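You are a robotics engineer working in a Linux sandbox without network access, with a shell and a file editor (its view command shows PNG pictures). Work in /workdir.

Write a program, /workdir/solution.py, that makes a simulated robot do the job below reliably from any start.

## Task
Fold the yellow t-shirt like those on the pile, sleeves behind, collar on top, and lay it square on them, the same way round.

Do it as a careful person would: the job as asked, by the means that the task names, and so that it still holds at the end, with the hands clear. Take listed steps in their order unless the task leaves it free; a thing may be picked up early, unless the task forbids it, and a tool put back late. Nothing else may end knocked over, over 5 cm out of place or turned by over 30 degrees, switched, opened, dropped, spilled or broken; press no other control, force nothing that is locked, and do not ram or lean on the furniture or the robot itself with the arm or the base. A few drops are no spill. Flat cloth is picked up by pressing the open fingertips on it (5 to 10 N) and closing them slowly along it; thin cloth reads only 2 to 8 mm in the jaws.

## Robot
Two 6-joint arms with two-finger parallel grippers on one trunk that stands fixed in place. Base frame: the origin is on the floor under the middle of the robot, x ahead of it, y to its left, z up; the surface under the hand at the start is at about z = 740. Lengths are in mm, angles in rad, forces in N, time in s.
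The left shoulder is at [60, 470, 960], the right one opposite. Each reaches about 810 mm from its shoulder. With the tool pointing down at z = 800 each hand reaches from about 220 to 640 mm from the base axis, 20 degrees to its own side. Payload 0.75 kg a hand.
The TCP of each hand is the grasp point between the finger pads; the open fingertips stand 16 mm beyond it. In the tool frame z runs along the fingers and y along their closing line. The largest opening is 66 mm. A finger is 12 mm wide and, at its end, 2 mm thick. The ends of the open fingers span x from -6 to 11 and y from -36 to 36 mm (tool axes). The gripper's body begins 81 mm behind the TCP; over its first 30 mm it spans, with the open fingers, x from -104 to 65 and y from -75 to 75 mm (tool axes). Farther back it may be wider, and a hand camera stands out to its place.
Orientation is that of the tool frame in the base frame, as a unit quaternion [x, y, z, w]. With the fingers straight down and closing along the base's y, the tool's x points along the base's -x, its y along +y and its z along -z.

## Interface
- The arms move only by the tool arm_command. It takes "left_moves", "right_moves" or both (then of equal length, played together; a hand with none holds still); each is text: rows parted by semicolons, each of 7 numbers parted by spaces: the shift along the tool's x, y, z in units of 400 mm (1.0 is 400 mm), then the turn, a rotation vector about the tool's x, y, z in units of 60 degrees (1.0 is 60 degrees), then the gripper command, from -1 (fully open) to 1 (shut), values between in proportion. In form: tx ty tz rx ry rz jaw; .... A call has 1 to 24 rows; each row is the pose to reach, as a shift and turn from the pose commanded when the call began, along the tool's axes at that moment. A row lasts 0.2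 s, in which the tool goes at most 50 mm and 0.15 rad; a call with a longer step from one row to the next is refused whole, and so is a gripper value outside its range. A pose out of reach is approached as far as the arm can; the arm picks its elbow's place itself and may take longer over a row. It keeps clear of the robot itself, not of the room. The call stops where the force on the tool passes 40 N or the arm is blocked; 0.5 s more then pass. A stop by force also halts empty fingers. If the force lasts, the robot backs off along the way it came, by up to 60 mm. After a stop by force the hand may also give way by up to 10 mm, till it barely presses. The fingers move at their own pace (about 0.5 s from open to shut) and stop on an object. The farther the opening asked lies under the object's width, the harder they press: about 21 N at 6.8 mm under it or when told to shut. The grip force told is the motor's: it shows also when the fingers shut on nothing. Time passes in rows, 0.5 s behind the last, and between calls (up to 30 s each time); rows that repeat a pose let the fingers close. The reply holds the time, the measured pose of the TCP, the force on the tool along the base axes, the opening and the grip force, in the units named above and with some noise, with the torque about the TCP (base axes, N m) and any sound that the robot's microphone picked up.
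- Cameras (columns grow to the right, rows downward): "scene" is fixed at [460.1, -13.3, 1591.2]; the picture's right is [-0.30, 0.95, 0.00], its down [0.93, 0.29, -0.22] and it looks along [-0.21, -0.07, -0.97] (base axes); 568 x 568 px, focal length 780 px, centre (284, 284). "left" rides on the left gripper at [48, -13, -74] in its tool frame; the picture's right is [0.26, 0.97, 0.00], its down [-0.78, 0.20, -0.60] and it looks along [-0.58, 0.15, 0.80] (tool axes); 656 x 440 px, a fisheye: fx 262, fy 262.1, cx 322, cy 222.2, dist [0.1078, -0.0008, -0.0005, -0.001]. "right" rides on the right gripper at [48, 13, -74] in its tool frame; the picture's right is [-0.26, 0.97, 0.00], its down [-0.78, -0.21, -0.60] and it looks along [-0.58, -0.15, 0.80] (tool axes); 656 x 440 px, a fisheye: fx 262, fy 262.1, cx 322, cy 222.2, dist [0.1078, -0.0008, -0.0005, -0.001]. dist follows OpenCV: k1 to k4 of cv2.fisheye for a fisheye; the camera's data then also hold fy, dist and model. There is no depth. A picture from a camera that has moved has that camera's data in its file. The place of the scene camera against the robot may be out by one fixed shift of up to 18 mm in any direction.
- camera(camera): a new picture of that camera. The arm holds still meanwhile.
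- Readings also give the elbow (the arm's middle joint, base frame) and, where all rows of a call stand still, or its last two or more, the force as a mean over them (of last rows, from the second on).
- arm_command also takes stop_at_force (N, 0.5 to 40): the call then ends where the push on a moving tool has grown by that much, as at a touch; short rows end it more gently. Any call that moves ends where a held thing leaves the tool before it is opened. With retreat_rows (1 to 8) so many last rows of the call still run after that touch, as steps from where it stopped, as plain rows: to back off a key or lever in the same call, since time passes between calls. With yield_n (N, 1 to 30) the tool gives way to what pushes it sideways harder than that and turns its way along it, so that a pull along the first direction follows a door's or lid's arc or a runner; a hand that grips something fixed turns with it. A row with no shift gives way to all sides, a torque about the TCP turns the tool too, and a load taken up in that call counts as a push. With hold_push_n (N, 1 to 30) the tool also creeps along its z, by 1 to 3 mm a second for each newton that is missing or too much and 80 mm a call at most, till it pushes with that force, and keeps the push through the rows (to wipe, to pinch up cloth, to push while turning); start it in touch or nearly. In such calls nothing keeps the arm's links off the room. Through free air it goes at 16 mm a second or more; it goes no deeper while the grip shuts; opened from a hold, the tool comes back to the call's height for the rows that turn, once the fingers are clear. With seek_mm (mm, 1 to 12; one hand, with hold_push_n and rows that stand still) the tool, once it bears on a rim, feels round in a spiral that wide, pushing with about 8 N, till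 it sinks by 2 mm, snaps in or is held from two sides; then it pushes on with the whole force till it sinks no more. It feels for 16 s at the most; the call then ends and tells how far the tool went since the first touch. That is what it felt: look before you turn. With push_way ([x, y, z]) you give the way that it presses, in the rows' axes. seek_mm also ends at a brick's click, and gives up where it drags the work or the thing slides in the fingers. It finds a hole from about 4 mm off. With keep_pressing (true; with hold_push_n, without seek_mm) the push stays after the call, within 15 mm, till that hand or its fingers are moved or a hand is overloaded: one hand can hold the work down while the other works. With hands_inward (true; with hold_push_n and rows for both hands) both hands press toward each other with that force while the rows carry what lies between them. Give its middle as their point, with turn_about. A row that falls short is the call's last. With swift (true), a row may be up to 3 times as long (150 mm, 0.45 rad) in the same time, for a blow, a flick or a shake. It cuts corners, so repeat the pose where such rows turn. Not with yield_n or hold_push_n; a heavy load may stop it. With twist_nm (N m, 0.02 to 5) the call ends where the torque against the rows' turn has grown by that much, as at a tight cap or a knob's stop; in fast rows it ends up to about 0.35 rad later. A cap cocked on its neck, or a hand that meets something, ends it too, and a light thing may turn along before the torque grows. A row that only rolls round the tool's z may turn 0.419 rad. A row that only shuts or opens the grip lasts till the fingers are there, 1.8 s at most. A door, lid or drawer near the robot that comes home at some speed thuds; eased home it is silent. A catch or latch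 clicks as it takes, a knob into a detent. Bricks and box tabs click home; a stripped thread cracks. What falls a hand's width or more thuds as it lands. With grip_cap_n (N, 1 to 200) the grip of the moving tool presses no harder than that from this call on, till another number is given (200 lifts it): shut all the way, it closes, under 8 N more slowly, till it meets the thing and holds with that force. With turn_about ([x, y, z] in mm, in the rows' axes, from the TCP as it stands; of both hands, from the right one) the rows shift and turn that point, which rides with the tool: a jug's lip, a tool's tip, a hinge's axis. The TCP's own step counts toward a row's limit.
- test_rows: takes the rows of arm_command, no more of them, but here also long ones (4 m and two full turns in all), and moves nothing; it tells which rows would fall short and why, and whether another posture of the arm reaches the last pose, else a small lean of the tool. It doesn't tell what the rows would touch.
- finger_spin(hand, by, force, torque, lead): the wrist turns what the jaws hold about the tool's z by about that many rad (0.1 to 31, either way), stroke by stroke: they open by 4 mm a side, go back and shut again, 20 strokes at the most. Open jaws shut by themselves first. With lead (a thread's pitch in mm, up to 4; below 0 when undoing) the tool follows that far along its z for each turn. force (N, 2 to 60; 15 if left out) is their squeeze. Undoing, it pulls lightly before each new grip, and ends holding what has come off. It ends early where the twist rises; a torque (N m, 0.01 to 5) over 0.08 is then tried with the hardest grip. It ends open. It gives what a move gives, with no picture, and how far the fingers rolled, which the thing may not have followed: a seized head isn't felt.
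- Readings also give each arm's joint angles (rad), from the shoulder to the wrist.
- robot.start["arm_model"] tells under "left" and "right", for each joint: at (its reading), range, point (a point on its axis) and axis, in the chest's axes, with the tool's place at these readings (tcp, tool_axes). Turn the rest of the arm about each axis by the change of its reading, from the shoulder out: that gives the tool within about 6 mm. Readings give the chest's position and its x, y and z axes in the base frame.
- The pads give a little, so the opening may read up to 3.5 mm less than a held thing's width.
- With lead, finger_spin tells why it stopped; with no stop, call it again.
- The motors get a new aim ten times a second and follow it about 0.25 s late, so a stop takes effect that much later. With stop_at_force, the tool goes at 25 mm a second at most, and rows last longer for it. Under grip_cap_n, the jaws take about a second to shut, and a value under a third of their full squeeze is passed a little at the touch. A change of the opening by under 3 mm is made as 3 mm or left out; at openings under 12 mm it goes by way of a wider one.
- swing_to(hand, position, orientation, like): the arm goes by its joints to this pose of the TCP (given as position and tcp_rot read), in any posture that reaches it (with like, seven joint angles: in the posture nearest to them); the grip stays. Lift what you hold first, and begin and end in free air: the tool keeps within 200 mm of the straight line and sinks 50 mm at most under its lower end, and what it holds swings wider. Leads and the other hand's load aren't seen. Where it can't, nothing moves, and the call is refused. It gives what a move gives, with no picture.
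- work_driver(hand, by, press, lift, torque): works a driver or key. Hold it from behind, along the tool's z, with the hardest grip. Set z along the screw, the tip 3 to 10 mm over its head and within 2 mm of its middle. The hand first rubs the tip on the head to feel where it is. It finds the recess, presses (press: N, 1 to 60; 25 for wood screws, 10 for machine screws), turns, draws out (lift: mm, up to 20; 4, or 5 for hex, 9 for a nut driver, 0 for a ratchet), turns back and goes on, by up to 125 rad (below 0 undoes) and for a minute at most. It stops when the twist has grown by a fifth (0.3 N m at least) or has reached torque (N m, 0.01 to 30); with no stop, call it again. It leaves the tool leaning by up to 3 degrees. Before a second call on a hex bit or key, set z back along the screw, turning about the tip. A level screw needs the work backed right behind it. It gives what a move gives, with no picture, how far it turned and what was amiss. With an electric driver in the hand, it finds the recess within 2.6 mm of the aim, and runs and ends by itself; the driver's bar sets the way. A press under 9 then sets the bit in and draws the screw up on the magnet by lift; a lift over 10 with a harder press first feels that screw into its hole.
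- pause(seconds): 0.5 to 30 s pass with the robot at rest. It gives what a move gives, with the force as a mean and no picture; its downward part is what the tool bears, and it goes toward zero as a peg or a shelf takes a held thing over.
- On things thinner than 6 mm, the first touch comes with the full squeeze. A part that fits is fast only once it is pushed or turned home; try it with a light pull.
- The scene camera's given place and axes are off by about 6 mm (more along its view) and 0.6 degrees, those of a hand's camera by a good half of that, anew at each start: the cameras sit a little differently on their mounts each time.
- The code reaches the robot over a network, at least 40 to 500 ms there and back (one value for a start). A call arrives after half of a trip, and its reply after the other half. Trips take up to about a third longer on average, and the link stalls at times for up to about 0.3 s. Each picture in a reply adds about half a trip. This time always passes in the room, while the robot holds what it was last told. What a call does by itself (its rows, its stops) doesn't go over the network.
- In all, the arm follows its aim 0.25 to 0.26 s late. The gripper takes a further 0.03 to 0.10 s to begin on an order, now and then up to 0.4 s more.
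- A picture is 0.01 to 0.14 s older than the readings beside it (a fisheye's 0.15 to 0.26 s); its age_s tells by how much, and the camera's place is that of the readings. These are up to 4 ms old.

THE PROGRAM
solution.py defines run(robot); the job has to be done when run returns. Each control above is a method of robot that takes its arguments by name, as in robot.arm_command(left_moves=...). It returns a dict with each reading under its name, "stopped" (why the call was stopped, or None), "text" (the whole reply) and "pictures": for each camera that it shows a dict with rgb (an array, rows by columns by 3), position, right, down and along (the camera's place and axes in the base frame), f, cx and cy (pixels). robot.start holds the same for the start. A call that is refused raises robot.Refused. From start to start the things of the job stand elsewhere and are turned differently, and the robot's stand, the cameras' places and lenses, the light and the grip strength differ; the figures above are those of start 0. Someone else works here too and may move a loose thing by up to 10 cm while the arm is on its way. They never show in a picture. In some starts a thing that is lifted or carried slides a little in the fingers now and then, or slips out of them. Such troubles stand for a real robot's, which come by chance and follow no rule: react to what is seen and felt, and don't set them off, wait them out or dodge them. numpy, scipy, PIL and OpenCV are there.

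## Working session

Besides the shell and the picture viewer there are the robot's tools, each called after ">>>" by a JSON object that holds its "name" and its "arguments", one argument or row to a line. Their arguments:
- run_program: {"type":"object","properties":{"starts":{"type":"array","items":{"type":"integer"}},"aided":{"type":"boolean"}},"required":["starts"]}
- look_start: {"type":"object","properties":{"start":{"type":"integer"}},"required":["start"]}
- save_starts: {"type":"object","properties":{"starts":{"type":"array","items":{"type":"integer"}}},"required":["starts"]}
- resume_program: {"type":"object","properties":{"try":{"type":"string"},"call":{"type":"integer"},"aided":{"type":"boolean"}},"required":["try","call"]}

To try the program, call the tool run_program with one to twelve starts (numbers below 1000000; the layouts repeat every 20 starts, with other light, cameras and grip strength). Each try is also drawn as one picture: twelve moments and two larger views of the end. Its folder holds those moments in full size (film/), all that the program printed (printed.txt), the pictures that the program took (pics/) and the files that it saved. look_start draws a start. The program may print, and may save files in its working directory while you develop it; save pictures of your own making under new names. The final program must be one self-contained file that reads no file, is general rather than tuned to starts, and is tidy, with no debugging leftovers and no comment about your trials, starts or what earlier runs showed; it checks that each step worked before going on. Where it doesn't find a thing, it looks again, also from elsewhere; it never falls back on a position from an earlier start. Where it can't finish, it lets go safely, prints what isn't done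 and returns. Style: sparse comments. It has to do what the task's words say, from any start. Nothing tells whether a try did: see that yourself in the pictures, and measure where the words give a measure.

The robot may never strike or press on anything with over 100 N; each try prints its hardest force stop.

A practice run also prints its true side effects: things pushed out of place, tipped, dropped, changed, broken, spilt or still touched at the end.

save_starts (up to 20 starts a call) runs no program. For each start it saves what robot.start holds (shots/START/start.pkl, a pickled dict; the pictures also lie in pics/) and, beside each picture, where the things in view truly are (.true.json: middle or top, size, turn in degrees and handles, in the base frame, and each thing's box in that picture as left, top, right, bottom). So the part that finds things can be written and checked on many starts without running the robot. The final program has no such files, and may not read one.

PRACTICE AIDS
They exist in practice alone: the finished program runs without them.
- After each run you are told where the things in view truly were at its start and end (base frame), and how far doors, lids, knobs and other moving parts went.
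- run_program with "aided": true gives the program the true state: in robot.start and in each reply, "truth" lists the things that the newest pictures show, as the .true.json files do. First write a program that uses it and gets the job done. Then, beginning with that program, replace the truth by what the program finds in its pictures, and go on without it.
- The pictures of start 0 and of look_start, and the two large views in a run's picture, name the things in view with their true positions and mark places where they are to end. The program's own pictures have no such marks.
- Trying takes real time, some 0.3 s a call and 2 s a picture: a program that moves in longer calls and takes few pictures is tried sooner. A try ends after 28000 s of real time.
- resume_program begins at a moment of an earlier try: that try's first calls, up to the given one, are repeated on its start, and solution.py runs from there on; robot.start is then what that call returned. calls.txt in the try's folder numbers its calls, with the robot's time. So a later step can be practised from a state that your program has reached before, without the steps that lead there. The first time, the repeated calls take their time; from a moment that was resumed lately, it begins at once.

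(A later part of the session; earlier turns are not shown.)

```bash
cd /workdir && cat src/h_job.py
```

```text
# ---------------------------------------------------------------- the job

HEM_CORNER, SEAM, CUFF = vec(171.0, 0.0), vec(150.0, 398.0), vec(265.0, 331.0)
RING_TO_FOLD = 82.0
PATIENCE = 2400.0


class Sight:
    """The cloth on a level, as a survey shows it."""

    def __init__(self, views, z, mask, printed):
        self.views, self.z, self.mask, self.printed = views, z, mask, printed & mask

    def neck(self, toward):
        """The ring's pose, the collar's middle and the shading about them, if both show whole; else None."""
        ring, share = find_ring(self.printed, toward)
        if share < 0.88:
            log(f'   ring share {share:.2f}')  #dev
            return None
        shade = shading(self.views, ring, self.z)
        collar, contrast = find_collar(shade)
        log(f'   ring {ring.middle.round()} {ring.angle:.0f} share {share:.2f} collar {collar.round()} {contrast:.3f}')  #dev
        sleeve_on_front(shade)  #dev
        return (ring, ring.place(*collar), shade) if contrast > 0.02 else None

    def along(self, pose, asides):
        return np.array([extent(self.mask, pose.place(0, aside), pose.angle) for aside in asides]).T

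    def across(self, pose, aheads):
        return np.array([extent(self.mask, pose.place(ahead, 0), pose.angle + 90) for ahead in aheads]).T


class Shirt:
    """The shirt, taken as lying flat but for one fold."""

    def __init__(self, sight):
        self.mask, self.field, self.area = sight.mask, Field(sight.mask, CORNER, CELL), sight.mask.sum() * CELL ** 2
        self.lie, self.misfit = fit_lie(sight.mask, sight.printed)
        shows = (sight.printed & (norm(GRID - self.lie.place(PRINT)) < 80)).sum() > 50
        self.face_up = shows == (self.lie.depth(PRINT) > 0)
        # Turns own points to the wearer's left and right side.
        self.left, self.right = (vec(side if self.face_up else -side, 1) for side in (1, -1))
        mark(self.lie.place(OUTLINE))  #dev
        log('   lie', self.lie.numbers.round(), f'misfit {self.misfit:.3f} shows {shows} up {self.face_up}')  #dev

    def for_hand(self, h, own, spot, most):
        """The spot, moved by up to most so that the hand reaches it; None if it can't, or would take a second layer there."""
        main, flap = SHIRT(self.lie.layers(self.lie.place(own)))
        if self.misfit > 0.25 or (flap if self.lie.depth(own) > 0 else main) < 12 and abs(self.lie.depth(own)) > 50:
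            return None
        spot = drawn_in(h, spot, most)
        return spot if spot is not None and self.field(spot) < -4 else None

    def corner(self, h, own, most=18):
        """Where a hand can take a corner of the hem or of a sleeve, or None."""
        spot = self.lie.place(own)
        pts = GRID[self.mask & (norm(GRID - spot) < 50)]
        if len(pts) == 0:
            return None
        outward = unit(spot - self.lie.place(own - (65 * np.sign(own[0]), -70 if own[1] < 100 else 6)))
        return self.for_hand(h, own, inside(self.mask, pts[np.argmax(pts @ outward)], 17.0), most)

    def left_side(self):
        """Spots on the front of the wearer's left side, at the hem for the left hand and at the shoulder for the right, or None."""
        seam, deep = SEAM * self.left, GRID[self.field.d < -12]
        left = self.corner('left', HEM_CORNER * self.left, 12)
        right = self.for_hand('right', seam, deep[np.argmin(norm(deep - locate(self.lie, self.field, seam)))], 36)
        if self.misfit > 0.15 or left is None or right is None or self.face_up == (self.lie.depth(seam) < -50):
            return None
        line = left - right
        return {'left': (left, bearing(line)), 'right': (right, bearing(line))} if norm(line) > 300 and 15 < bearing(line) < 165 else None

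    def hanging_point(self):
        """A hand, a corner to hang the shirt from and the bearing from it to the neck if that is known; None in a heap.

        From the wearer's right cuff in the right hand, the shirt comes down with its left side ready to be taken.
        From the left cuff in the left hand, it comes down with that right cuff free.
        """
        choices = [(h, self.corner(h, CUFF * side), bearing(self.lie.place((CUFF + (-17, 10)) * side) - self.lie.place(CUFF * side)))
                   for h, side in (('right', self.right), ('left', self.left), ('left', self.right), ('right', self.left))]
        if self.area > 60e3:
            tips = rim(self.mask, 6.0)
            a, b = tips[list(np.unravel_index(np.argmax(norm(tips - tips[:, None])), (len(tips),) * 2))]
            apex = inside(self.mask, tips[np.argmax(np.abs((tips - a) @ polar(bearing(b - a) + 90)))], 17.0)
            choices += [(h, drawn_in(h, apex, 6), None) for h in HANDS]
        return next((choice for choice in choices if choice[1] is not None), None)


def within(values, low, high):
    return np.all((values > np.asarray(low)) & (values < np.asarray(high)))


def clear_front(sight):
    """The ring and the collar of a shirt that lies face up, its collar to the right and no sleeve on its front; else None."""
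    neck = sight.neck(-90.0)
    return neck[:2] if neck and (sight.across(neck[0], [22])[0] < -174 or not sleeve_on_front(neck[2])) else None


def middle_line(sight, ring, collar):
    """Where to pinch the line that halves the shirt, if it lies open."""
    line = Pose(ring.place(-RING_TO_FOLD, 0), ring.angle + wrap(bearing(collar - ring.middle) - ring.angle) / 2)
    (near, near_sleeve), (far, far_sleeve) = sight.across(line, (0, 105))
    hem, top = sight.along(line, (-110, 0, 110))
    log(f'   flat? {line.angle:.0f} across {near:.0f} {far:.0f} sleeves {near_sleeve:.0f} {far_sleeve:.0f} hem {hem.round()} top {top.round()}')  #dev
    if not (abs(line.angle + 90) < 25 and within(vec(-near, far), 125, 200) and near_sleeve < -125 and far_sleeve > 160
            and within(-hem, 205, 265) and within(top, 185, 245)):
        return None
    left, right = drawn_in('left', line.place(0, min(far, 175) - 24), 12), line.place(0, max(near, -175) + 24)
    if left is None or not pinchable('right', right):
        return None
    return {'left': (left, line.angle + 90), 'right': (right, aim(line.angle + 90, -10))}


def packet_fault(views, pile):
    """By how many mm the shirt on the pile misses what is asked of it; 0 if it is neat. The last view is from straight above."""
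    z = PILE_TOP + 32
    neck = Sight(views[-1:], z, *from_above(views[-1:], z)).neck(pile.angle)
    outline = [pile.own(GRID[part]) for part in blobs(from_above(views, PILE_TOP + 14)[0]) if norm(GRID[part] - pile.middle).min() < 50]
    if neck is None or not outline:
        return 99.0
    ring, collar = pile.own(neck[0].middle), pile.own(neck[1])
    log(f'   packet: ring {ring.round()} {wrap(neck[0].angle - pile.angle):.0f} collar {collar.round()} box {outline[0].min(0).round()} {outline[0].max(0).round()}')  #dev
    return max(*over(np.abs(ring - (-34, -3)), (20, 15)), *over(np.abs(collar - (98, -3)), (20, 18)),
               over(abs(wrap(neck[0].angle - pile.angle)), 14), *over(np.abs(outline[0]).max(0), PILE_HALF + 11))


def in_the_way(pile):
    return over(pile.corners()[..., 1].max(0), -215) + 0.1 * np.abs(pile.angle + 30)


def out_of_reach(pile):
    """How far the pile lies from where both hands get to its right side."""
    corner = pile.place(-98, -80)
    return over(norm(corner - shoulder('left')[:2]), 670) + over(270, corner[..., 0]) + 0.5 * over(pile.middle[..., 0], 420) + over(np.abs(pile.angle + 45), 12)


class Job(Table):
    def __init__(self, robot):
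        super().__init__(robot)
        self.layings, self.neat = 0, False

    def look(self, z=TABLE + 4):
        """The shirt on the table."""
        for right, left in ((-130, 300), (-350, 450), (-30, 200)):
            views = self.survey(right, left)
            self.follow_pile(views)
            mask, printed = from_above(views, z, self.pile.solid())
            parts = blobs(mask, 5000)
            if parts:
                tag = 'trail' if self.facing else 'half' if z > TABLE + 5 else 'open'  #dev
                record(self, tag, views, parts[0], z)  #dev
                say(self, f'look {len(RECORDS) - 1} {tag} area {parts[0].sum() * 9e-3:.0f}')  #dev
                return Sight(views, z, parts[0], printed)
        raise Trouble('the shirt is not to be seen')

    def out_of_time(self):
        return self.now['clock'] > PATIENCE

    # ------------------------------------------------------------ opening the shirt out

    def take_anywhere(self, mask):
        """Pinch the rim of a heap with the left hand, or else with the right one; returns the hand."""
        for h in HANDS:
            spot = outermost(h, mask, rim(mask), GRID[mask].mean(0), 24.0)
            if spot is not None:
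                self.pinch({h: (spot, None)}, 50.0)
                return h
        raise Trouble('the shirt is out of reach')

    def stretch(self, shirt):
        """Hang the shirt from a corner, take its lowest point too and lay it down stretched between them."""
        h, corner, lead = shirt.hanging_point() or (self.take_anywhere(shirt.mask), None, None)
        for last in (False, False, True):
            if corner is not None:
                self.pinch({h: (corner, None)})
            self.trail(h, lead)
            mask = self.look().mask
            hand, tips = self.tip(h)[:2], rim(mask, 4.0)
            behind = (hand - tips) @ unit(TRAILS[h][-1, :2] - TRAILS[h][0, :2])
            spots = {k: outermost(k, mask, tips[behind > behind.max() - 60], hand, 19.0) for k in HANDS}
            one_layer = corner is not None and self.width(h) < 3.6
            log('   trail', h, round(behind.max()), spots, one_layer)  #dev
            if spots[OTHER[h]] is not None and (last or one_layer and behind.max() > 300):
                self.pinch({OTHER[h]: (spots[OTHER[h]], None)})
                return self.lay(vec(655, -205), 99, 1, 330)
            self.must({h: (at(TRAILS[h][-1], TABLE + 70),)})
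            self.release([h], 45.0)
            h = 'right' if spots['left'] is None else 'left'
            corner, lead = spots[h], None
            if corner is None:
                return

    def open_out(self):
        """Work on the shirt until it lies ready for folding; returns where to pinch it."""
        lays = 0
        while not self.out_of_time():
            self.slide_pile(in_the_way)
            sight = self.look()
            front = clear_front(sight)
            line = front and middle_line(sight, *front)
            if line:
                return line
            stop_if_late(self)  #dev
            shirt = Shirt(sight)
            spots = shirt.left_side() if lays < 2 else None
            if spots:
                lays += 1
                self.pinch(spots)
                self.lay(vec(276, -105), 89, -1, 415, 402)
            else:
                lays = 0
                self.stretch(shirt)
        raise Trouble('the shirt does not open out')

    # ------------------------------------------------------------ folding

    def halve(self, line):
        """Lift the shirt by its middle line and drape it on the table, the hem's half under the collar's."""
        self.pinch(line)
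        span, turn = self.span() + 14, 45 - bearing(self.tip('left') - self.tip('right'))
        fold = Pose(vec(288, 160), -45.0)

        def pose(ahead, up, less=0):
            return {h: (at(fold.place(ahead, (h == 'left') * (span - less)), TABLE + up), Rot.from_euler('z', turn, degrees=True) * self.wish[h][1]) for h in HANDS}

        self.together([{h: (self.wish[h][0] + (0, 22 * SIDE[h], 70),) for h in HANDS}, pose(150, 275), pose(302, 290), pose(302, 250),
                       pose(52, 30), pose(12, 14), pose(0, 10, 14)], step=40, rest=1)
        say(self, 'halved')  #dev
        self.check_hold()
        self.release(HANDS)

    def measure_half(self):
        """The halved shirt's outline, its middle with the bearing of its collar, and its length."""
        sight = self.look(TABLE + 8)
        neck = sight.neck(-45.0)
        if neck is None:
            raise Trouble('the halved shirt does not show its collar and print')
        axis = Pose(neck[0].middle, bearing(neck[1] - neck[0].middle))
        (back, front), (near, far) = sight.along(axis, (-95, 0, 95)), sight.across(axis, (-50, 20, 95))
        log(f'   half? {axis.angle:.0f} back {back.round()} front {front.round()} near {near.round()} far {far.round()}')  #dev
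        if not (within(-back, 62, 102) and within(front, 120, 178) and within(-near, 122, 290) and within(far, 130, 290) and abs(axis.angle + 45) < 25):
            raise Trouble('the shirt is not halved evenly')
        back, front = back.mean(), front[1]
        return sight.mask, Pose(axis.place((back + front) / 2, 0), axis.angle), front - back

    def fold_sides(self, half, length):
        """Hang the halved shirt from its right side's fold line and lay it on the pile so that both sides come under it."""
        line = {'left': (22 - length / 2, -97.0), 'right': (182 - length / 2, -106.0)}
        r = {'left': aim(0, 25), 'right': aim(180, 22)}
        self.pinch({h: (half.place(*line[h]), Rot.from_euler('z', half.angle, degrees=True) * r[h]) for h in HANDS}, 50.0)
        ahead = {h: half.own(self.tip(h)[:2])[0] - 5 * SIDE[h] for h in HANDS}

        def over_pile(aside, up):
            return {h: (at(self.pile.place(ahead[h], aside), PILE_TOP + up), Rot.from_euler('z', self.pile.angle, degrees=True) * r[h]) for h in HANDS}

        self.together([{h: (at(self.wish[h][0][:2] + aside * polar(half.angle + 90), z),) for h in HANDS} for aside, z in ((20, TABLE + 80), (120, PILE_TOP + 330))]
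                      + [over_pile(-69, 365)], rest=3)
        say(self, f'hang {np.round([over_pile(-69, 365)[h][0] for h in HANDS]).tolist()}')  #dev
        self.check_hold()
        self.loaded = True
        self.together([over_pile(141, 155)], step=35, rest=1)
        say(self, f'turn {np.round([over_pile(141, 155)[h][0] for h in HANDS]).tolist()}')  #dev
        self.together([over_pile(*p) for p in ((92, 163), (28, 125), (-50, 48), (-86, 24))], step=30, rest=1)
        say(self, f'laid {np.round([over_pile(-86, 24)[h][0] for h in HANDS]).tolist()}')  #dev
        self.release(HANDS)
        self.layings += 1

    def check_packet(self, slack):
        """Look at the shirt on the pile; each further laying is judged a little more mildly."""
        pile = self.pile
        views = self.survey(min(pile.middle[1] - 30, -130))
        self.must({'right': (at(pile.middle + 45 * polar(-30), 1120), aim(150))}, step=49, rest=1)
        views.append(self.view('right'))
        self.must({'right': (vec(330, pile.middle[1], 1150), aim(0))}, step=49)
        mask = from_above(views, PILE_TOP + 10)[0]
        self.pile = fit_pile(mask, pile)[0]
        record(self, 'packet', views, mask, PILE_TOP + 14, pile=(pile.middle, pile.angle))  #dev
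        mark(self.pile.corners())  #dev
        say(self, f'packet {self.pile.middle.round()} {self.pile.angle:.0f} before {pile.middle.round()} {pile.angle:.0f}')  #dev
        say_pile(self)  #dev
        fault = packet_fault(views, self.pile if slack else pile)
        log(f'   FAULT {fault:.0f}')  #dev
        self.neat = fault < slack + 2 * self.layings
        if not self.neat:
            raise Trouble('the shirt does not lie neatly on the pile')

    def take_off(self):
        """Lift a badly laid shirt off the pile and put it down beside it."""
        beside = blobs(from_above(self.survey(), TABLE + 4, self.pile.solid())[0], 9000)
        if beside:
            self.take_anywhere(beside[0])
        else:
            spot = self.pile.place(-40, 20)
            self.pinch({'left' if pinchable('left', spot) else 'right': (spot, None)}, 50.0, PILE_TOP + 14)
        self.let_go()
        self.loaded = False
        self.see_pile(self.pile)

    def fold_onto_pile(self):
        if not self.neat:
            if self.loaded:
                stop_if_late(self, -100)  #dev
                self.take_off()
            self.halve(self.open_out())
            mask = self.measure_half()[0]
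            self.see_pile(self.pile)
            self.slide_pile(out_of_reach, mask)
            self.fold_sides(*self.measure_half()[1:])
            self.check_packet(0)
        self.return_pile()
        self.check_packet(8)

    def manage(self, step, tries):
        """Run a step; after trouble, let go and begin it again. Returns whether it worked."""
        for _ in range(tries):
            try:
                step()
                return True
            except (Trouble, self.robot.Refused) as trouble:
                print('Trouble:', trouble)
                log('TROUBLE', trouble)  #dev
                self.let_go()
                if str(trouble) == 'late':  #dev
                    break  #dev
            if self.out_of_time():
                break
        return False


def run(robot):
    job = Job(robot)
    if not (job.manage(job.calibrate, 2) and job.manage(job.find_pile, 2)):
        print('Not done: the pile was not found, so the shirt is not folded.')
    elif job.manage(job.fold_onto_pile, 20):
        print('Done: the shirt lies folded on the pile.')
    else:
        print('Not done: the shirt does not lie neatly folded on the pile.')
        if not job.manage(job.return_pile, 3):
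            print('Not done: the pile is not back in its place.')
```

```bash
cd /workdir && cat src/a_base.py src/b_cam.py src/c_arms.py
```

```text
"""Open a crumpled t-shirt, fold it and lay it on the pile."""
import cv2
import numpy as np
from scipy import ndimage, optimize
from scipy.spatial.transform import Rotation as Rot

HANDS = ('left', 'right')
SIDE = {'left': 1.0, 'right': -1.0}
OTHER = {'left': 'right', 'right': 'left'}
OPEN, SHUT = -1.0, 1.0
TABLE = 740.0
TIP = 16.0
UP = np.array([0.0, 0.0, 1.0])


def vec(*a):
    return np.array(a, float)


def norm(v):
    return np.linalg.norm(v, axis=-1)


def unit(v):
    return np.asarray(v, float) / (norm(v) + 1e-12)


def polar(degrees):
    return np.stack([np.cos(np.radians(degrees)), np.sin(np.radians(degrees))], -1)


def frame(degrees):
    return np.array([polar(degrees), polar(degrees + 90)])


def bearing(v):
    return np.degrees(np.arctan2(v[1], v[0]))


def wrap(degrees, period=360.0):
    return (degrees + period / 2) % period - period / 2


def at(xy, z):
    return vec(xy[0], xy[1], z)


def over(value, limit):
    return np.maximum(value - limit, 0.0)


class Pose:
    """A place on the table and a bearing, or an array of them."""

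    def __init__(self, middle, angle):
        self.middle, self.angle = middle, angle

    def place(self, ahead, aside):
        return self.middle + np.asarray(ahead)[..., None] * polar(self.angle) + np.asarray(aside)[..., None] * polar(self.angle + 90)

    def own(self, pts):
        return (pts - self.middle) @ frame(self.angle).T


# ---------------------------------------------------------------- the arms' geometry

def aim(yaw=0.0, tilt=0.0, spin=0.0):
    """Fingers down, leaned by tilt toward the bearing yaw, then spun about themselves (degrees)."""
    return Rot.from_euler('ZYZ', [yaw, 180.0 - tilt, -spin], degrees=True)


def shoulder(h):
    return vec(60.0, 470.0 * SIDE[h], 960.0)


def heading(h, p):
    return bearing(np.asarray(p)[:2] - shoulder(h)[:2])


def arm_angles(w):
    """Angles of upper arm and forearm from the vertical, for a wrist at w from the shoulder."""
    d = norm(w)
    upper = np.arctan2(norm(w[..., :2]), w[..., 2]) - np.arccos(np.clip((d * d + 3575.0) / (611.8 * d), -1, 1))
    return upper, upper + np.arccos(np.clip((d * d - 183575.0) / 183540.0, -1, 1))


def reaches(h, p, z, dare=0.0):
    """Whether the arm gets its TCP to p with the fingers along z (one direction or many), its wrist bent down."""
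    w = p - 200.0 * z - shoulder(h)
    upper, fore = arm_angles(w)
    out = (w[..., :2] * z[..., :2]).sum(-1) / norm(w[..., :2])
    along, below = out * np.sin(fore) + z[..., 2] * np.cos(fore), out * np.cos(fore) - z[..., 2] * np.sin(fore)
    return (norm(w) > 130.0) & (norm(w) < 590.0 + 5 * dare) & (upper < 1.38 + 0.03 * dare) & (along > -0.5) & (below > 0.24 - 0.06 * dare)


def leaned(h, p, r, dare=0.0):
    """The reachable pose nearest (p, r): the fingers lean as little as will do, then the hand draws in."""
    out = at(polar(heading(h, p)), 0.0)
    turns = Rot.from_rotvec(np.radians(sorted(np.arange(-50.0, 130.0, 0.5), key=abs))[:, None] * np.cross(out, UP))
    fingers = turns.apply(r.as_matrix()[:, 2])
    for back in np.arange(0.0, 400.0, 2.0):
        ok = reaches(h, p - back * out, fingers, dare)
        if ok.any():
            return p - back * out, turns[int(np.argmax(ok))] * r
    return p, r


def jacobian(h, p, r):
    """Shift of the TCP and turn of the tool (6 x 6) for a radian of each joint."""
    z, s = r.as_matrix()[:, 2], shoulder(h)
    wrist = p - 200.0 * z
    upper, fore = arm_angles(wrist - s)
    out = at(polar(heading(h, wrist)), 0.0)
    elbow = s + 305.9 * (np.sin(upper) * out + np.cos(upper) * UP)
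    side, forearm = np.cross(UP, out), np.sin(fore) * out + np.cos(fore) * UP
    axes = np.array([UP, side, side, forearm, unit(np.cross(forearm, z)), z])
    return np.hstack([np.cross(axes, p - np.array([s, s, elbow, wrist, wrist, wrist])), axes]).T


# ---------------------------------------------------------------- cameras

class View:
    """A hand camera's picture with its pose; pixels to rays and back."""

    def __init__(self, pic, hand, tool):
        self.rgb, self.hand = np.ascontiguousarray(pic['rgb']), hand
        self.read_at = np.array(pic['position'], float)
        self.read_axes = Rot.from_matrix(np.array([pic['right'], pic['down'], pic['along']], float).T).as_matrix()
        self.at, self.axes = self.read_at, self.read_axes
        self.f, self.c, self.dist = vec(pic['f'], pic['fy']), vec(pic['cx'], pic['cy']), pic['dist']
        self.tcp, self.jacobian = tool[0], jacobian(hand, *tool)
        self.cloth = yellow(self.rgb)
        self.clear = clear_of_fingers(self)
        red = cv2.GaussianBlur(self.rgb[..., 0], (0, 0), 1.0)
        dark = ndimage.binary_opening((red < 0.3 * np.percentile(red[self.clear], 85)) & ~self.cloth, iterations=2)
        self.shown = np.uint8(self.clear & ~ndimage.binary_dilation(dark, iterations=3))

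    def correct(self, error):
        """error: six joint offsets, then the camera's turn and shift on its mount."""
        shift, turn = np.split(self.jacobian @ error[:6], 2)
        self.at = self.read_at + shift + np.cross(turn, self.read_at - self.tcp) + self.read_axes @ error[9:]
        self.axes = cv2.Rodrigues(turn + self.read_axes @ error[6:9])[0] @ self.read_axes
        return self

    def _bend(self, t):
        return t * np.polyval([*self.dist[::-1], 1.0], t * t)

    def pixel(self, pts):
        v = (np.asarray(pts, float) - self.at) @ self.axes
        r = norm(v[..., :2])[..., None] + 1e-9
        return v[..., :2] / r * self._bend(np.minimum(np.arctan2(r, v[..., 2:]), 1.6)) * self.f + self.c

    def own_ray(self, px):
        u = (np.asarray(px, float) - self.c) / self.f
        r, grid = norm(u)[..., None] + 1e-9, np.linspace(0, 1.6, 400)
        t = np.interp(r, self._bend(grid), grid)
        return np.concatenate([u / r * np.sin(t), np.cos(t)], -1)

    def on_level(self, px, z):
        d = self.own_ray(px) @ self.axes.T
        return (self.at + d * (z - self.at[2]) / np.minimum(d[..., 2:], -1e-3))[..., :2]


def yellow(rgb):
    """Cloth pixels: far less blue than red and green."""
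    c = cv2.GaussianBlur(rgb, (0, 0), 0.7).astype(np.float32)
    return (c[..., 2] < 0.62 * c[..., 1] - 3) & (c[..., 0] > 0.97 * c[..., 1]) & (c[..., 0] > 30)


def clear_of_fingers(view):
    """The part of the picture that the shut fingers and the lens's rim leave free."""
    rows, cols = np.indices(view.rgb.shape[:2])
    across = (cols - view.c[0]) * SIDE[view.hand]
    highest = np.where(across < 0, 150 - 0.2 * across, 150 + 0.5 * across)
    lowest = np.where(across < 0, 185 - 0.4 * across, 175 + 0.75 * across)
    red = cv2.GaussianBlur(view.rgb[..., 0], (0, 0), 1.0)
    dark = (red < 0.33 * np.percentile(red[:150, 150:-150], 85)) & (rows > highest) & ~view.cloth
    hidden = np.maximum.accumulate(ndimage.binary_opening(dark, iterations=2) | (rows > lowest), 0)
    return ~ndimage.binary_dilation(hidden, iterations=5) & (np.hypot(cols - view.c[0], rows - view.c[1]) < 312)


def sample(img, px):
    return ndimage.map_coordinates(img, np.moveaxis(px[..., ::-1], -1, 0), order=1, mode='nearest')


def table_edges(view):
    """Pixels on the near, far, left and right edge of the table top, by side (0 to 3)."""
    free = view.clear & ~ndimage.binary_dilation(view.cloth, iterations=6)
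    lg = np.log(cv2.GaussianBlur(view.rgb.astype(np.float32), (0, 0), 1.1) + 10.0)
    spot = view.on_level(np.dstack(np.indices(free.shape)[::-1])[::4, ::4], TABLE)
    middle = free[::4, ::4] & (np.abs(spot[..., 0] - 500) < 250) & (np.abs(spot[..., 1]) < 400)
    if middle.sum() < 30:
        return {}
    grey = lg @ np.float32([0.75, 0.25, 0.0])
    gx, gy = cv2.Sobel(grey, -1, 1, 0) / 8, cv2.Sobel(grey, -1, 0, 1) / 8
    r, c = np.nonzero((cv2.Canny(np.int16(gx * 4000), np.int16(gy * 4000), 60, 100, L2gradient=True) > 0) & free)
    px, d = np.stack([c, r], 1).astype(float), np.stack([gx[r, c], gy[r, c]], 1)
    d /= norm(d)[:, None]
    a, b, e = (sample(np.exp(grey), px + (k + 0.7) * d) - sample(np.exp(grey), px + (k - 0.7) * d) for k in (-1, 0, 1))
    px += d * np.clip((a - e) / np.minimum(2 * (a - 2 * b + e), -1e-6), -1.5, 1.5)[:, None]
    tone = np.stack([sample(lg[..., k], px + 4 * d) for k in range(3)], 1) - np.median(lg[::4, ::4][middle], 0)
    keep = (tone.mean(1) > -0.7) & (np.abs(tone[:, 0] - tone[:, 1]) < 0.06) & (np.abs(tone[:, 0] - tone[:, 2]) < 0.13)
    px, d = px[keep], d[keep]
    p = view.on_level(px, TABLE)
    run = view.on_level(px + d[:, ::-1] * (1, -1), TABLE) - p
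    run /= norm(run)[:, None] + 1e-9
    inward = view.on_level(px + d, TABLE) - p
    inward -= run * (inward * run).sum(1, keepdims=True)
    found = {}
    for side, (lo, hi) in enumerate([(110, 330), (700, 1100), (280, 850), (-950, -400)]):
        axis, sign = side // 2, (1, -1, -1, 1)[side]
        ok = ((inward[:, axis] * sign > 0) & (np.abs(run[:, axis]) < 0.35) & (p[:, axis] > lo) & (p[:, axis] < hi)
              & (np.abs(p[:, 1 - axis] - (520, 0)[1 - axis]) < (450, 900)[1 - axis]))
        if ok.sum() < 35:
            continue
        rays = view.own_ray(px[ok]) @ view.axes.T
        i, j = np.random.default_rng(0).integers(len(rays), size=(2, 300))
        n = np.cross(rays[i], rays[j])
        n /= norm(n)[:, None] + 1e-9
        hits = (np.abs(n @ rays.T) < 0.004) & ((np.abs(n[:, 1 - axis]) < 0.15) & (i != j))[:, None]
        best = hits[np.argmax(hits.sum(1))]
        if best.sum() >= 35:
            found[side] = px[ok][best]
    return found


def calibrate(views):
    """Fit both arms' errors so that the table's edges are the same straight lines in all views.

    Returns the errors by hand and the places of the near, far, left and right edge.
    """
    lines = []
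    for v in views:
        for side, px in table_edges(v).items():
            px = px[np.argsort(px[:, np.argmax(px.std(0))])]
            rays = v.own_ray(px)
            n = np.linalg.svd(rays, full_matrices=False)[2][2]
            rays = rays[[len(px) // 8, -len(px) // 8]]
            lines.append((v, side, rays - np.outer(rays @ n, n), np.median(v.on_level(px, TABLE)[:, side // 2]), px))
    edges = [np.median([l[3] for l in lines if l[1] == side] or [usual]) for side, usual in enumerate((250, 800, 400, -500))]
    spread = np.tile(np.r_[np.radians([0.7, 0.7, 0.7, 2.0, 2.0, 2.5]), np.full(3, np.radians(0.25)), np.full(3, 2.5)], 2)

    def misses(x):
        error = dict(zip(HANDS, np.split(x[4:] * spread, 2)))
        for v in views:
            v.correct(error[v.hand])
        axes = [at(polar(x[0]), 0.0), at(polar(x[0] + 90), 0.0)]
        return np.array([rays @ v.axes.T @ unit(np.cross(axes[side // 2] * (edges[side] + 10 * x[side]) + TABLE * UP - v.at, axes[1 - side // 2]))
                         for v, side, rays, *_ in lines if side > 0]).ravel()

    def cost(x, scale):
        m = misses(x) / scale
        return np.r_[np.sign(m) * np.sqrt(np.log1p(m * m)) * 1.5, x[4:], x[0] / 3, x[1:4] / 20]

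    x = np.zeros(28)
    for scale in (0.03, 0.008, 0.003, 0.0018):
        x = optimize.least_squares(cost, x, args=(scale,), max_nfev=15).x
    miss = np.abs(misses(x))
    near = [np.median(v.on_level(px, TABLE)[:, 0]) for v, side, _, _, px in lines if side == 0]
    edges = vec(np.median(near or [edges[0]]), *(edges[1:] + 10 * x[1:4]))
    return dict(zip(HANDS, np.split(x[4:] * spread, 2))), edges, miss


# ---------------------------------------------------------------- moving

class Trouble(Exception):
    """A step did not work out."""


class Arms:
    """Moves both hands along true poses, allowing for the calibrated joint offsets."""

    def __init__(self, robot):
        self.robot, self.now = robot, robot.start
        self.error = {h: np.zeros(12) for h in HANDS}
        self.sent = {h: self.read(h) for h in HANDS}
        self.wish = dict(self.sent)
        self.jaw = {h: OPEN if self.width(h) > 30 else SHUT for h in HANDS}

    def read(self, h):
        return vec(*self.now[h + '_position']), Rot.from_quat(self.now[h + '_tcp_rot'])

    def true(self, h):
        p, r = self.read(h)
        shift, turn = np.split(jacobian(h, p, r) @ self.error[h][:6], 2)
        return p + shift, Rot.from_rotvec(turn) * r

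    def tip(self, h):
        p, r = self.true(h)
        return p + r.apply(TIP * UP)

    def width(self, h):
        return self.now[h + '_grip_width']

    def holds(self, h):
        return self.jaw[h] == SHUT and self.width(h) > 0.7

    def lag(self, h):
        return self.sent[h][0] - self.read(h)[0]

    def stay(self, h):
        """After a stop or a swing, the next rows count from where the hand was read."""
        self.sent[h], self.wish[h] = self.read(h), (self.tip(h), self.true(h)[1])

    def order(self, h, tip, r):
        """The pose to command so that the fingertips come to tip, or as near as they can."""
        lean = r
        for _ in range(2):
            p, lean = leaned(h, tip - lean.apply(TIP * UP), r)
        shift, turn = np.split(jacobian(h, p, lean) @ self.error[h][:6], 2)
        return leaned(h, p - shift, Rot.from_rotvec(-turn) * lean, 1.0)

    def plan(self, ways, step):
        """Rows for ways of equal length; a way's points are (fingertips' place, orientation, jaw), None for unchanged."""
        wish = {h: (self.wish[h][0], self.wish[h][1], self.jaw[h]) for h in ways}
        last = {h: (*self.sent[h], self.jaw[h]) for h in ways}
        rows = []
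        for points in zip(*ways.values()):
            to = {h: tuple(old if new is None else new for new, old in zip((*point, None, None, None), wish[h]))
                  for h, point in zip(ways, points)}
            for mid in between(wish, to, step, 0.13):
                mid = {h: (*self.order(h, p, r), jaw) for h, (p, r, jaw) in mid.items()}
                rows += between(last, mid, 49.0, 0.148)
                last = mid
            wish = to
        return rows, wish

    def play(self, rows, **options):
        """Send rows; False if a call was stopped or fell short."""
        for first in range(0, len(rows), 24):
            part, moves = rows[first:first + 24], {}
            for h in part[0]:
                p0, r0 = self.sent[h]
                numbers = [(*r0.inv().apply(p - p0) / 400, *(r0.inv() * r).as_rotvec() * 3 / np.pi, jaw) for p, r, jaw in (row[h] for row in part)]
                moves[h + '_moves'] = ';'.join(' '.join(f'{n:.5f}' for n in row) for row in numbers)
            self.now = self.robot.arm_command(**moves, **options)
            note_reply(self)  #dev
            if self.now['stopped'] or any('out of reach' in key and value for key, value in self.now.items()):
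                for h in part[0]:
                    self.stay(h)
                return False
            for h, (p, r, self.jaw[h]) in part[-1].items():
                self.sent[h] = (p, r)
            note_sent(self)  #dev
        return True

    def go(self, ways, step=45.0, rest=0, **options):
        ways = {h: way if isinstance(way, list) else [way] for h, way in ways.items()}
        rows, wish = self.plan(ways, step)
        if not self.play(rows + rows[-1:] * rest, **options):
            return False
        self.wish.update({h: wish[h][:2] for h in ways})
        return True

    def must(self, ways, step=45.0, rest=0):
        """Like go; where an arm fell short it heads for the way's end once more."""
        if self.go(ways, step, rest):
            return
        ends = {h: [None] * 3 for h in ways}
        for h, way in ways.items():
            for point in way if isinstance(way, list) else [way]:
                ends[h] = [old if new is None else new for new, old in zip((*point, None, None, None), ends[h])]
        if self.now['stopped'] or not self.go({h: tuple(end) for h, end in ends.items()}, step, rest):
            raise Trouble(self.now['stopped'] or 'an arm did not get to its place')

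    def rest(self, h, tip, r):
        """Swing a hand to a place in a posture like the first one, which also unwinds its wrist."""
        p, q = self.order(h, tip, r)
        try:
            self.now = self.robot.swing_to(hand=h, position=p.tolist(), orientation=q.as_quat().tolist(), like=list(self.robot.start[h + '_joint angles']))
        except self.robot.Refused as why:
            log('   SWING REFUSED', why)  #dev
            self.go({h: (tip, r)})
            return
        log('   SWING', self.now['text'][-300:].replace('\n', ' | '))  #dev
        self.stay(h)

    def view(self, h):
        pic = self.robot.camera(camera=h)['pictures'][h]
        return View(pic, h, self.read(h)).correct(self.error[h])


def between(a, b, step, turn):
    """Even steps from the hands' poses a to their poses b."""
    turns = {h: (a[h][1].inv() * b[h][1]).as_rotvec() for h in a}
    n = max(1, int(np.ceil(max(max(norm(b[h][0] - a[h][0]) / step, norm(turns[h]) / turn) for h in a))))
    return [{h: (a[h][0] + (b[h][0] - a[h][0]) * s, a[h][1] * Rot.from_rotvec(turns[h] * s), b[h][2]) for h in a}
            for s in np.arange(1, n + 1) / n]


def jaw_for(opening):
    return 1.0 - opening / 33.0


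def grip_pose(h, tip, facing=None, most=42.0):
    """An orientation for pinching at tip with both fingertips level, facing (square to the closing line) as near as can be."""
    ahead = heading(h, tip)
    off = 0.0 if facing is None else wrap(facing - ahead, 180.0)
    for share in (1.0, 0.8, 0.6, 0.4, 0.2, 0.0):
        for tilt in np.arange(0.0, most + 1, 3.0):
            r = aim(ahead + off * share, tilt)
            z = r.apply(UP)
            if all(reaches(h, tip - TIP * z + dz * UP, z) for dz in (-12.0, 40.0)):
                return r
    return None
```

```bash
cd /workdir && cat src/d_map.py src/e_shape.py
```

```text
# ---------------------------------------------------------------- the table from above

CELL = 3.0
CORNER = vec(120.0, -780.0)
GRID = CORNER + CELL * np.dstack(np.indices((285, 520)))
RING = 24.5


def disc(radius):
    n = int(radius / CELL)
    return (norm(np.dstack(np.indices((2 * n + 1,) * 2)) - n) <= n + 0.3).astype(np.uint8)


def morph(mask, operation, radius):
    return cv2.morphologyEx(mask.astype(np.uint8), operation, disc(radius)) > 0


def blobs(mask, least=2000.0):
    labels, _ = ndimage.label(mask, np.ones((3, 3)))
    areas = np.bincount(labels[mask], minlength=1) * CELL ** 2
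    return [labels == k for k in np.argsort(-areas) if areas[k] > least]


def one_from_above(view, z, hidden=None):
    """What a view shows of the level z: the places that it covers, cloth, and the white stripe of the print's ring.

    hidden: the corners of a thing to leave out.
    """
    shown = view.shown.copy()
    if hidden is not None:
        cv2.fillConvexPoly(shown, cv2.convexHull(np.int32(view.pixel(hidden))), 0)
    px = np.float32(view.pixel(np.dstack([GRID, np.full(GRID.shape[:2], z)])))
    plain, shown, blue = (cv2.remap(np.float32(m), px, None, cv2.INTER_LINEAR) for m in (view.cloth, shown, view.rgb[..., 2]))
    plain, shown = plain > 0.5, shown > 0.5
    blue = np.where(shown, blue, 255) + 10
    thin = (blue > 1.7 * cv2.morphologyEx(blue, cv2.MORPH_OPEN, disc(13.0))) & shown & ~plain & morph(plain, cv2.MORPH_DILATE, 18.0)
    stripe = np.any([plain & False] + blobs(thin, 350.0), 0)
    return shown, ndimage.binary_fill_holes(morph(plain | morph(stripe, cv2.MORPH_DILATE, 7.0), cv2.MORPH_CLOSE, 9.0)), stripe


def from_above(views, z, hidden=None):
    """Where on the level z there is cloth in every view that shows the place, and where it bears the stripe."""
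    shown, cloth, stripe = np.moveaxis([one_from_above(v, z, hidden) for v in views], 1, 0)
    mask = morph(ndimage.binary_fill_holes((shown & cloth).any(0) & ~(shown & ~cloth).any(0)), cv2.MORPH_OPEN, 3.0)
    return mask, mask & (2 * stripe.sum(0) >= np.maximum(shown.sum(0), 1))


def off_ring(ahead, aside):
    return np.hypot(over(np.abs(aside), RING), ahead) - RING


def find_ring(printed, toward):
    """The pose of the print's ring, with the bearing nearest toward, and the share of the ring that shows in place."""
    pts = GRID[printed]
    if len(pts) < 80:
        return None, 0.0

    def misses(x):
        return off_ring(*Pose(x[:2], x[2]).own(pts).T)

    fits = [optimize.least_squares(misses, vec(*pts.mean(0), toward + turn), loss='soft_l1', f_scale=3.0) for turn in (-60, 0, 60)]
    x = min(fits, key=lambda fit: fit.cost).x
    ring, out = Pose(x[:2], toward + wrap(x[2] - toward, 180.0)), polar(np.arange(5.0, 360.0, 10.0))
    line = RING * np.vstack([out + np.sign(out) * (0, 1), [(v, u) for v in (-1, 1) for u in np.linspace(-1, 1, 12)]])
    return ring, (norm(ring.own(pts)[:, None] - line).min(0) < 4.5).mean()


def rectangle(mask):
    """Middle, bearing of the long side, length and width of the least rectangle round a mask."""
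    middle, (a, b), angle = cv2.minAreaRect(np.float32(GRID[mask]))
    return vec(*middle), angle + 90.0 * (a < b), max(a, b), min(a, b)


def extent(mask, p, angle, half=9.0):
    """How far a mask reaches back and forth from p along a bearing."""
    pts = (GRID[mask] - p) @ frame(angle).T
    run = pts[np.abs(pts[:, 1]) < half, 0]
    return (run.min() - CELL / 2, run.max() + CELL / 2) if len(run) else (0.0, 0.0)


def inside(mask, tip, by):
    """A point a little way into the cloth from a tip of it."""
    pts = GRID[mask]
    return tip + by * unit(pts[norm(pts - tip) < 40].mean(0) - tip)


def shading(views, ring, z):
    """How much lighter or darker the plain cloth is than close by, as a function of places (ahead, aside) about the ring."""
    corner = vec(-80.0, -140.0)
    spots = ring.place(*np.moveaxis(corner + 2.0 * np.dstack(np.indices((140, 141))), -1, 0))
    total, weights = 0.0, 1e-9
    for v in views:
        px = np.float32(v.pixel(np.dstack([spots, np.full(spots.shape[:2], z)])))
        grey, cloth = (cv2.remap(np.float32(m), px, None, cv2.INTER_LINEAR) for m in (np.log(v.rgb[..., :2].mean(2) + 5), v.shown & v.cloth))
        cloth = cv2.erode(np.float32(cloth > 0.99), np.ones((3, 3)))
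        weight = cloth * (500 / norm(v.at - at(spots[90, 70], z))) ** 6
        total += weight * (grey - cv2.GaussianBlur(grey * cloth, (0, 0), 9) / (cv2.GaussianBlur(cloth, (0, 0), 9) + 1e-6))
        weights += weight
    shade = ndimage.gaussian_filter(np.clip(total / weights, -0.05, 0.05), 1.0)
    return lambda pts: sample(shade, (pts - corner)[..., ::-1] / 2)


def find_collar(shade):
    """The middle of the collar's top, from the darker U of its ribbing beyond the ring, and the U's contrast."""
    ahead, aside, turn, width = (a.reshape(-1, 1) for a in np.meshgrid(np.arange(66.0, 100, 2), np.arange(-26.0, 27, 2), np.arange(-21.0, 22, 3), (0.85, 1.0)))
    apex, u = Pose(np.stack([ahead, aside], -1), turn), np.linspace(-52.0, 52.0, 21)

    def along_band(out):
        slope = 0.032 * u
        return shade(apex.place(0.016 * u * u - out / np.hypot(1, slope), u * width + out * slope / np.hypot(1, slope))).mean(1)

    contrast = 0.7 * along_band(12.0) + 0.3 * along_band(-13.0) - (along_band(3.0) + along_band(-3.0)) / 2 - 2e-5 * (turn[:, 0] - aside[:, 0] / 2) ** 2
    best = np.argmax(contrast)
    return apex.place(60.0, 0.0)[best, 0], contrast[best]


def sleeve_on_front(shade):
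    """Whether the edge of a sleeve runs from the right shoulder down toward the ring."""
    ahead, slope, u = np.meshgrid(np.arange(40.0, 112, 2), np.arange(0.2, 0.95, 0.1), np.arange(-32.0, 33, 4), indexing='ij')
    lines = shade(np.stack([ahead + slope * u, -85 - u], -1)).mean(2)
    log(f'   edge {np.abs(lines[5:] - lines[:-5]).max():.3f}')  #dev
    return np.abs(lines[5:] - lines[:-5]).max() > 0.045


# ---------------------------------------------------------------- the shirt's shape

# Half of the outline in the shirt's own axes: across from the middle, up from the hem.
HALF = np.array([(0, 0), (171, 0), (171, 265), (204, 259), (265, 331), (201, 381), (154, 412), (70, 448), (54, 464), (25, 456), (0, 454)], float)
MIDDLE, PRINT = vec(0.0, 230.0), vec(0.0, 318.0)


def along(polygon, step):
    """Evenly spaced points round a closed polygon."""
    ring = np.vstack([polygon, polygon[:1]])
    run = np.r_[0.0, np.cumsum(norm(np.diff(ring, axis=0)))]
    return np.stack([np.interp(np.arange(0.0, run[-1], step), run, ring[:, k]) for k in (0, 1)], 1)


class Field:
    """Signed distance from a mask's rim, negative inside."""

    def __init__(self, mask, corner, cell):
        out, inside = ndimage.distance_transform_edt(~mask), ndimage.distance_transform_edt(mask)
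        self.d = ndimage.gaussian_filter(np.where(mask, 0.5 - inside, out - 0.5) * cell, 0.7)
        self.corner, self.cell = corner, cell

    def __call__(self, pts):
        cells = (pts.reshape(-1, 2) - self.corner).T / self.cell
        return ndimage.map_coordinates(self.d, cells, order=1, mode='nearest').reshape(pts.shape[:-1])


POLYGON = np.vstack([HALF, HALF[-2:0:-1] * (-1, 1)])
OUTLINE = along(POLYGON, 12.0)
SHIRT = Field(cv2.fillPoly(np.zeros((700, 700), np.uint8), [np.int32((POLYGON[:, ::-1] + (470, 700)) * 4)], 1, shift=3) > 0, vec(-700, -470), 2.0)


def rim(mask, step=10.0):
    contour = max(cv2.findContours(mask.astype(np.uint8), cv2.RETR_EXTERNAL, cv2.CHAIN_APPROX_NONE)[0], key=len)
    return along(CORNER + CELL * contour[:, 0, ::-1], step)


class Lie:
    """The shirt lying flat but for one straight fold.

    The fold runs at the angle slant in the shirt's own axes, offset from its middle. On the table it runs
    through origin at the bearing angle, with all the cloth to its left.
    """

    def __init__(self, slant, offset, angle, *origin):
        self.numbers = vec(slant, offset, angle, *origin)
        self.own, self.axes, self.offset, self.origin = frame(slant), frame(angle), offset, vec(*origin)

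    def depth(self, own):
        """How far own points lie from the fold; negative on the flap."""
        return (own - MIDDLE) @ self.own[1] + self.offset

    def place(self, own):
        return self.origin + np.stack([(own - MIDDLE) @ self.own[0], np.abs(self.depth(own))], -1) @ self.axes

    def layers(self, pts):
        """The own points that lie at these table points: of the main part, and of the flap."""
        u, w = np.moveaxis((pts - self.origin) @ self.axes.T, -1, 0)
        return np.array([MIDDLE + np.stack([u, side * w - self.offset], -1) @ self.own for side in (1, -1)])

    def distance(self, pts):
        return np.maximum(SHIRT(self.layers(pts)).min(0), (self.origin - pts) @ self.axes[1])

    def off_print(self, pts):
        return np.abs(off_ring(*(self.layers(pts) - PRINT).T[::-1])).min(-1)


def fit_lie(mask, printed):
    """The lie that best explains a mask and the print on it, and the share of the area that it leaves unexplained."""
    field, edge, stripe = Field(mask, CORNER, CELL), rim(mask), GRID[printed][::8]
    strip = np.dstack(np.meshgrid(np.arange(-340.0, 341, 12), np.arange(6.0, 580, 12))).reshape(-1, 2)
    if not LIES:
        for slant in np.arange(0.0, 360.0, 6.0):
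            for offset in np.arange(0.0, 12 - ((POLYGON - MIDDLE) @ polar(slant + 90)).min(), 12.0):
                shift = strip[Lie(slant, offset, 0, 0, 0).distance(strip) < 0, 0].mean()
                lie = Lie(slant, offset, 0, -shift, 0)
                LIES.append((slant, offset, shift, lie.distance(strip) < 0, lie.place(PRINT)))
    shapes, prints = (np.float32([lie[k] for lie in LIES]) for k in (3, 4))
    hull = cv2.approxPolyDP(cv2.convexHull(np.float32(edge)), 12.0, True)[:, 0].astype(float)
    sides, centre, guesses = np.roll(hull, -1, 0) - hull, GRID[mask].mean(0), []
    for k in np.argsort(-norm(sides))[:3]:
        axes = frame(bearing(sides[k]))
        origin = centre + (np.percentile((edge - centre) @ axes[1], 4)) * axes[1]
        wrong = np.abs(shapes - np.float32(field(origin + strip @ axes) < 0)).sum(1)
        if len(stripe):
            wrong += over(norm(origin + prints @ axes - stripe.mean(0)), 35)
        guesses += [(wrong[i], vec(*LIES[i][:2], bearing(sides[k]), *(origin - LIES[i][2] * axes[0]))) for i in np.argsort(wrong)[:25]]
    starts = []
    for _, x in sorted(guesses, key=lambda g: g[0]):
        if len(starts) < 8 and all(abs(wrap(x[0] - s[0])) > 13 or abs(wrap(x[2] - s[2])) > 13 or abs(x[1] - s[1]) > 40 for s in starts):
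            starts.append(x)

    def misses(x):
        lie = Lie(*x)
        return np.r_[lie.distance(edge), np.maximum(field(lie.place(OUTLINE)), 0.0), lie.off_print(stripe)]

    fits = [Lie(*optimize.least_squares(misses, x, loss='soft_l1', f_scale=5.0, x_scale=(1, 4, 1, 4, 4), max_nfev=25).x) for x in starts]
    wrong = [((lie.distance(GRID[::2, ::2]) < 0) != mask[::2, ::2]).sum() / mask[::2, ::2].sum() for lie in fits]
    best = np.argmin([share + over(lie.off_print(stripe), 15).sum() / (500 * len(stripe) + 1) for share, lie in zip(wrong, fits)])
    return fits[best], wrong[best]


def locate(lie, field, own, radius=190.0):
    """Where a point of the shirt lies, by the outline near it."""
    side = 1.0 if lie.depth(own) >= 0 else -1.0
    spot, pts = lie.place(own), lie.place(OUTLINE)
    near = (norm(OUTLINE - own) < radius) & (lie.depth(OUTLINE) * side > 10) & (lie.distance(pts) > -4)
    if near.sum() < 6:
        return spot
    arms, weight = pts[near] - spot, 1.2 - norm(OUTLINE[near] - own) / radius

    def misses(x):
        return np.r_[field(spot + x[:2] + arms @ frame(x[2])) * weight, x * (0.08, 0.08, 0.3)]

    return spot + optimize.least_squares(misses, np.zeros(3), loss='soft_l1', f_scale=3.0, max_nfev=25).x[:2]


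LIES = []
```

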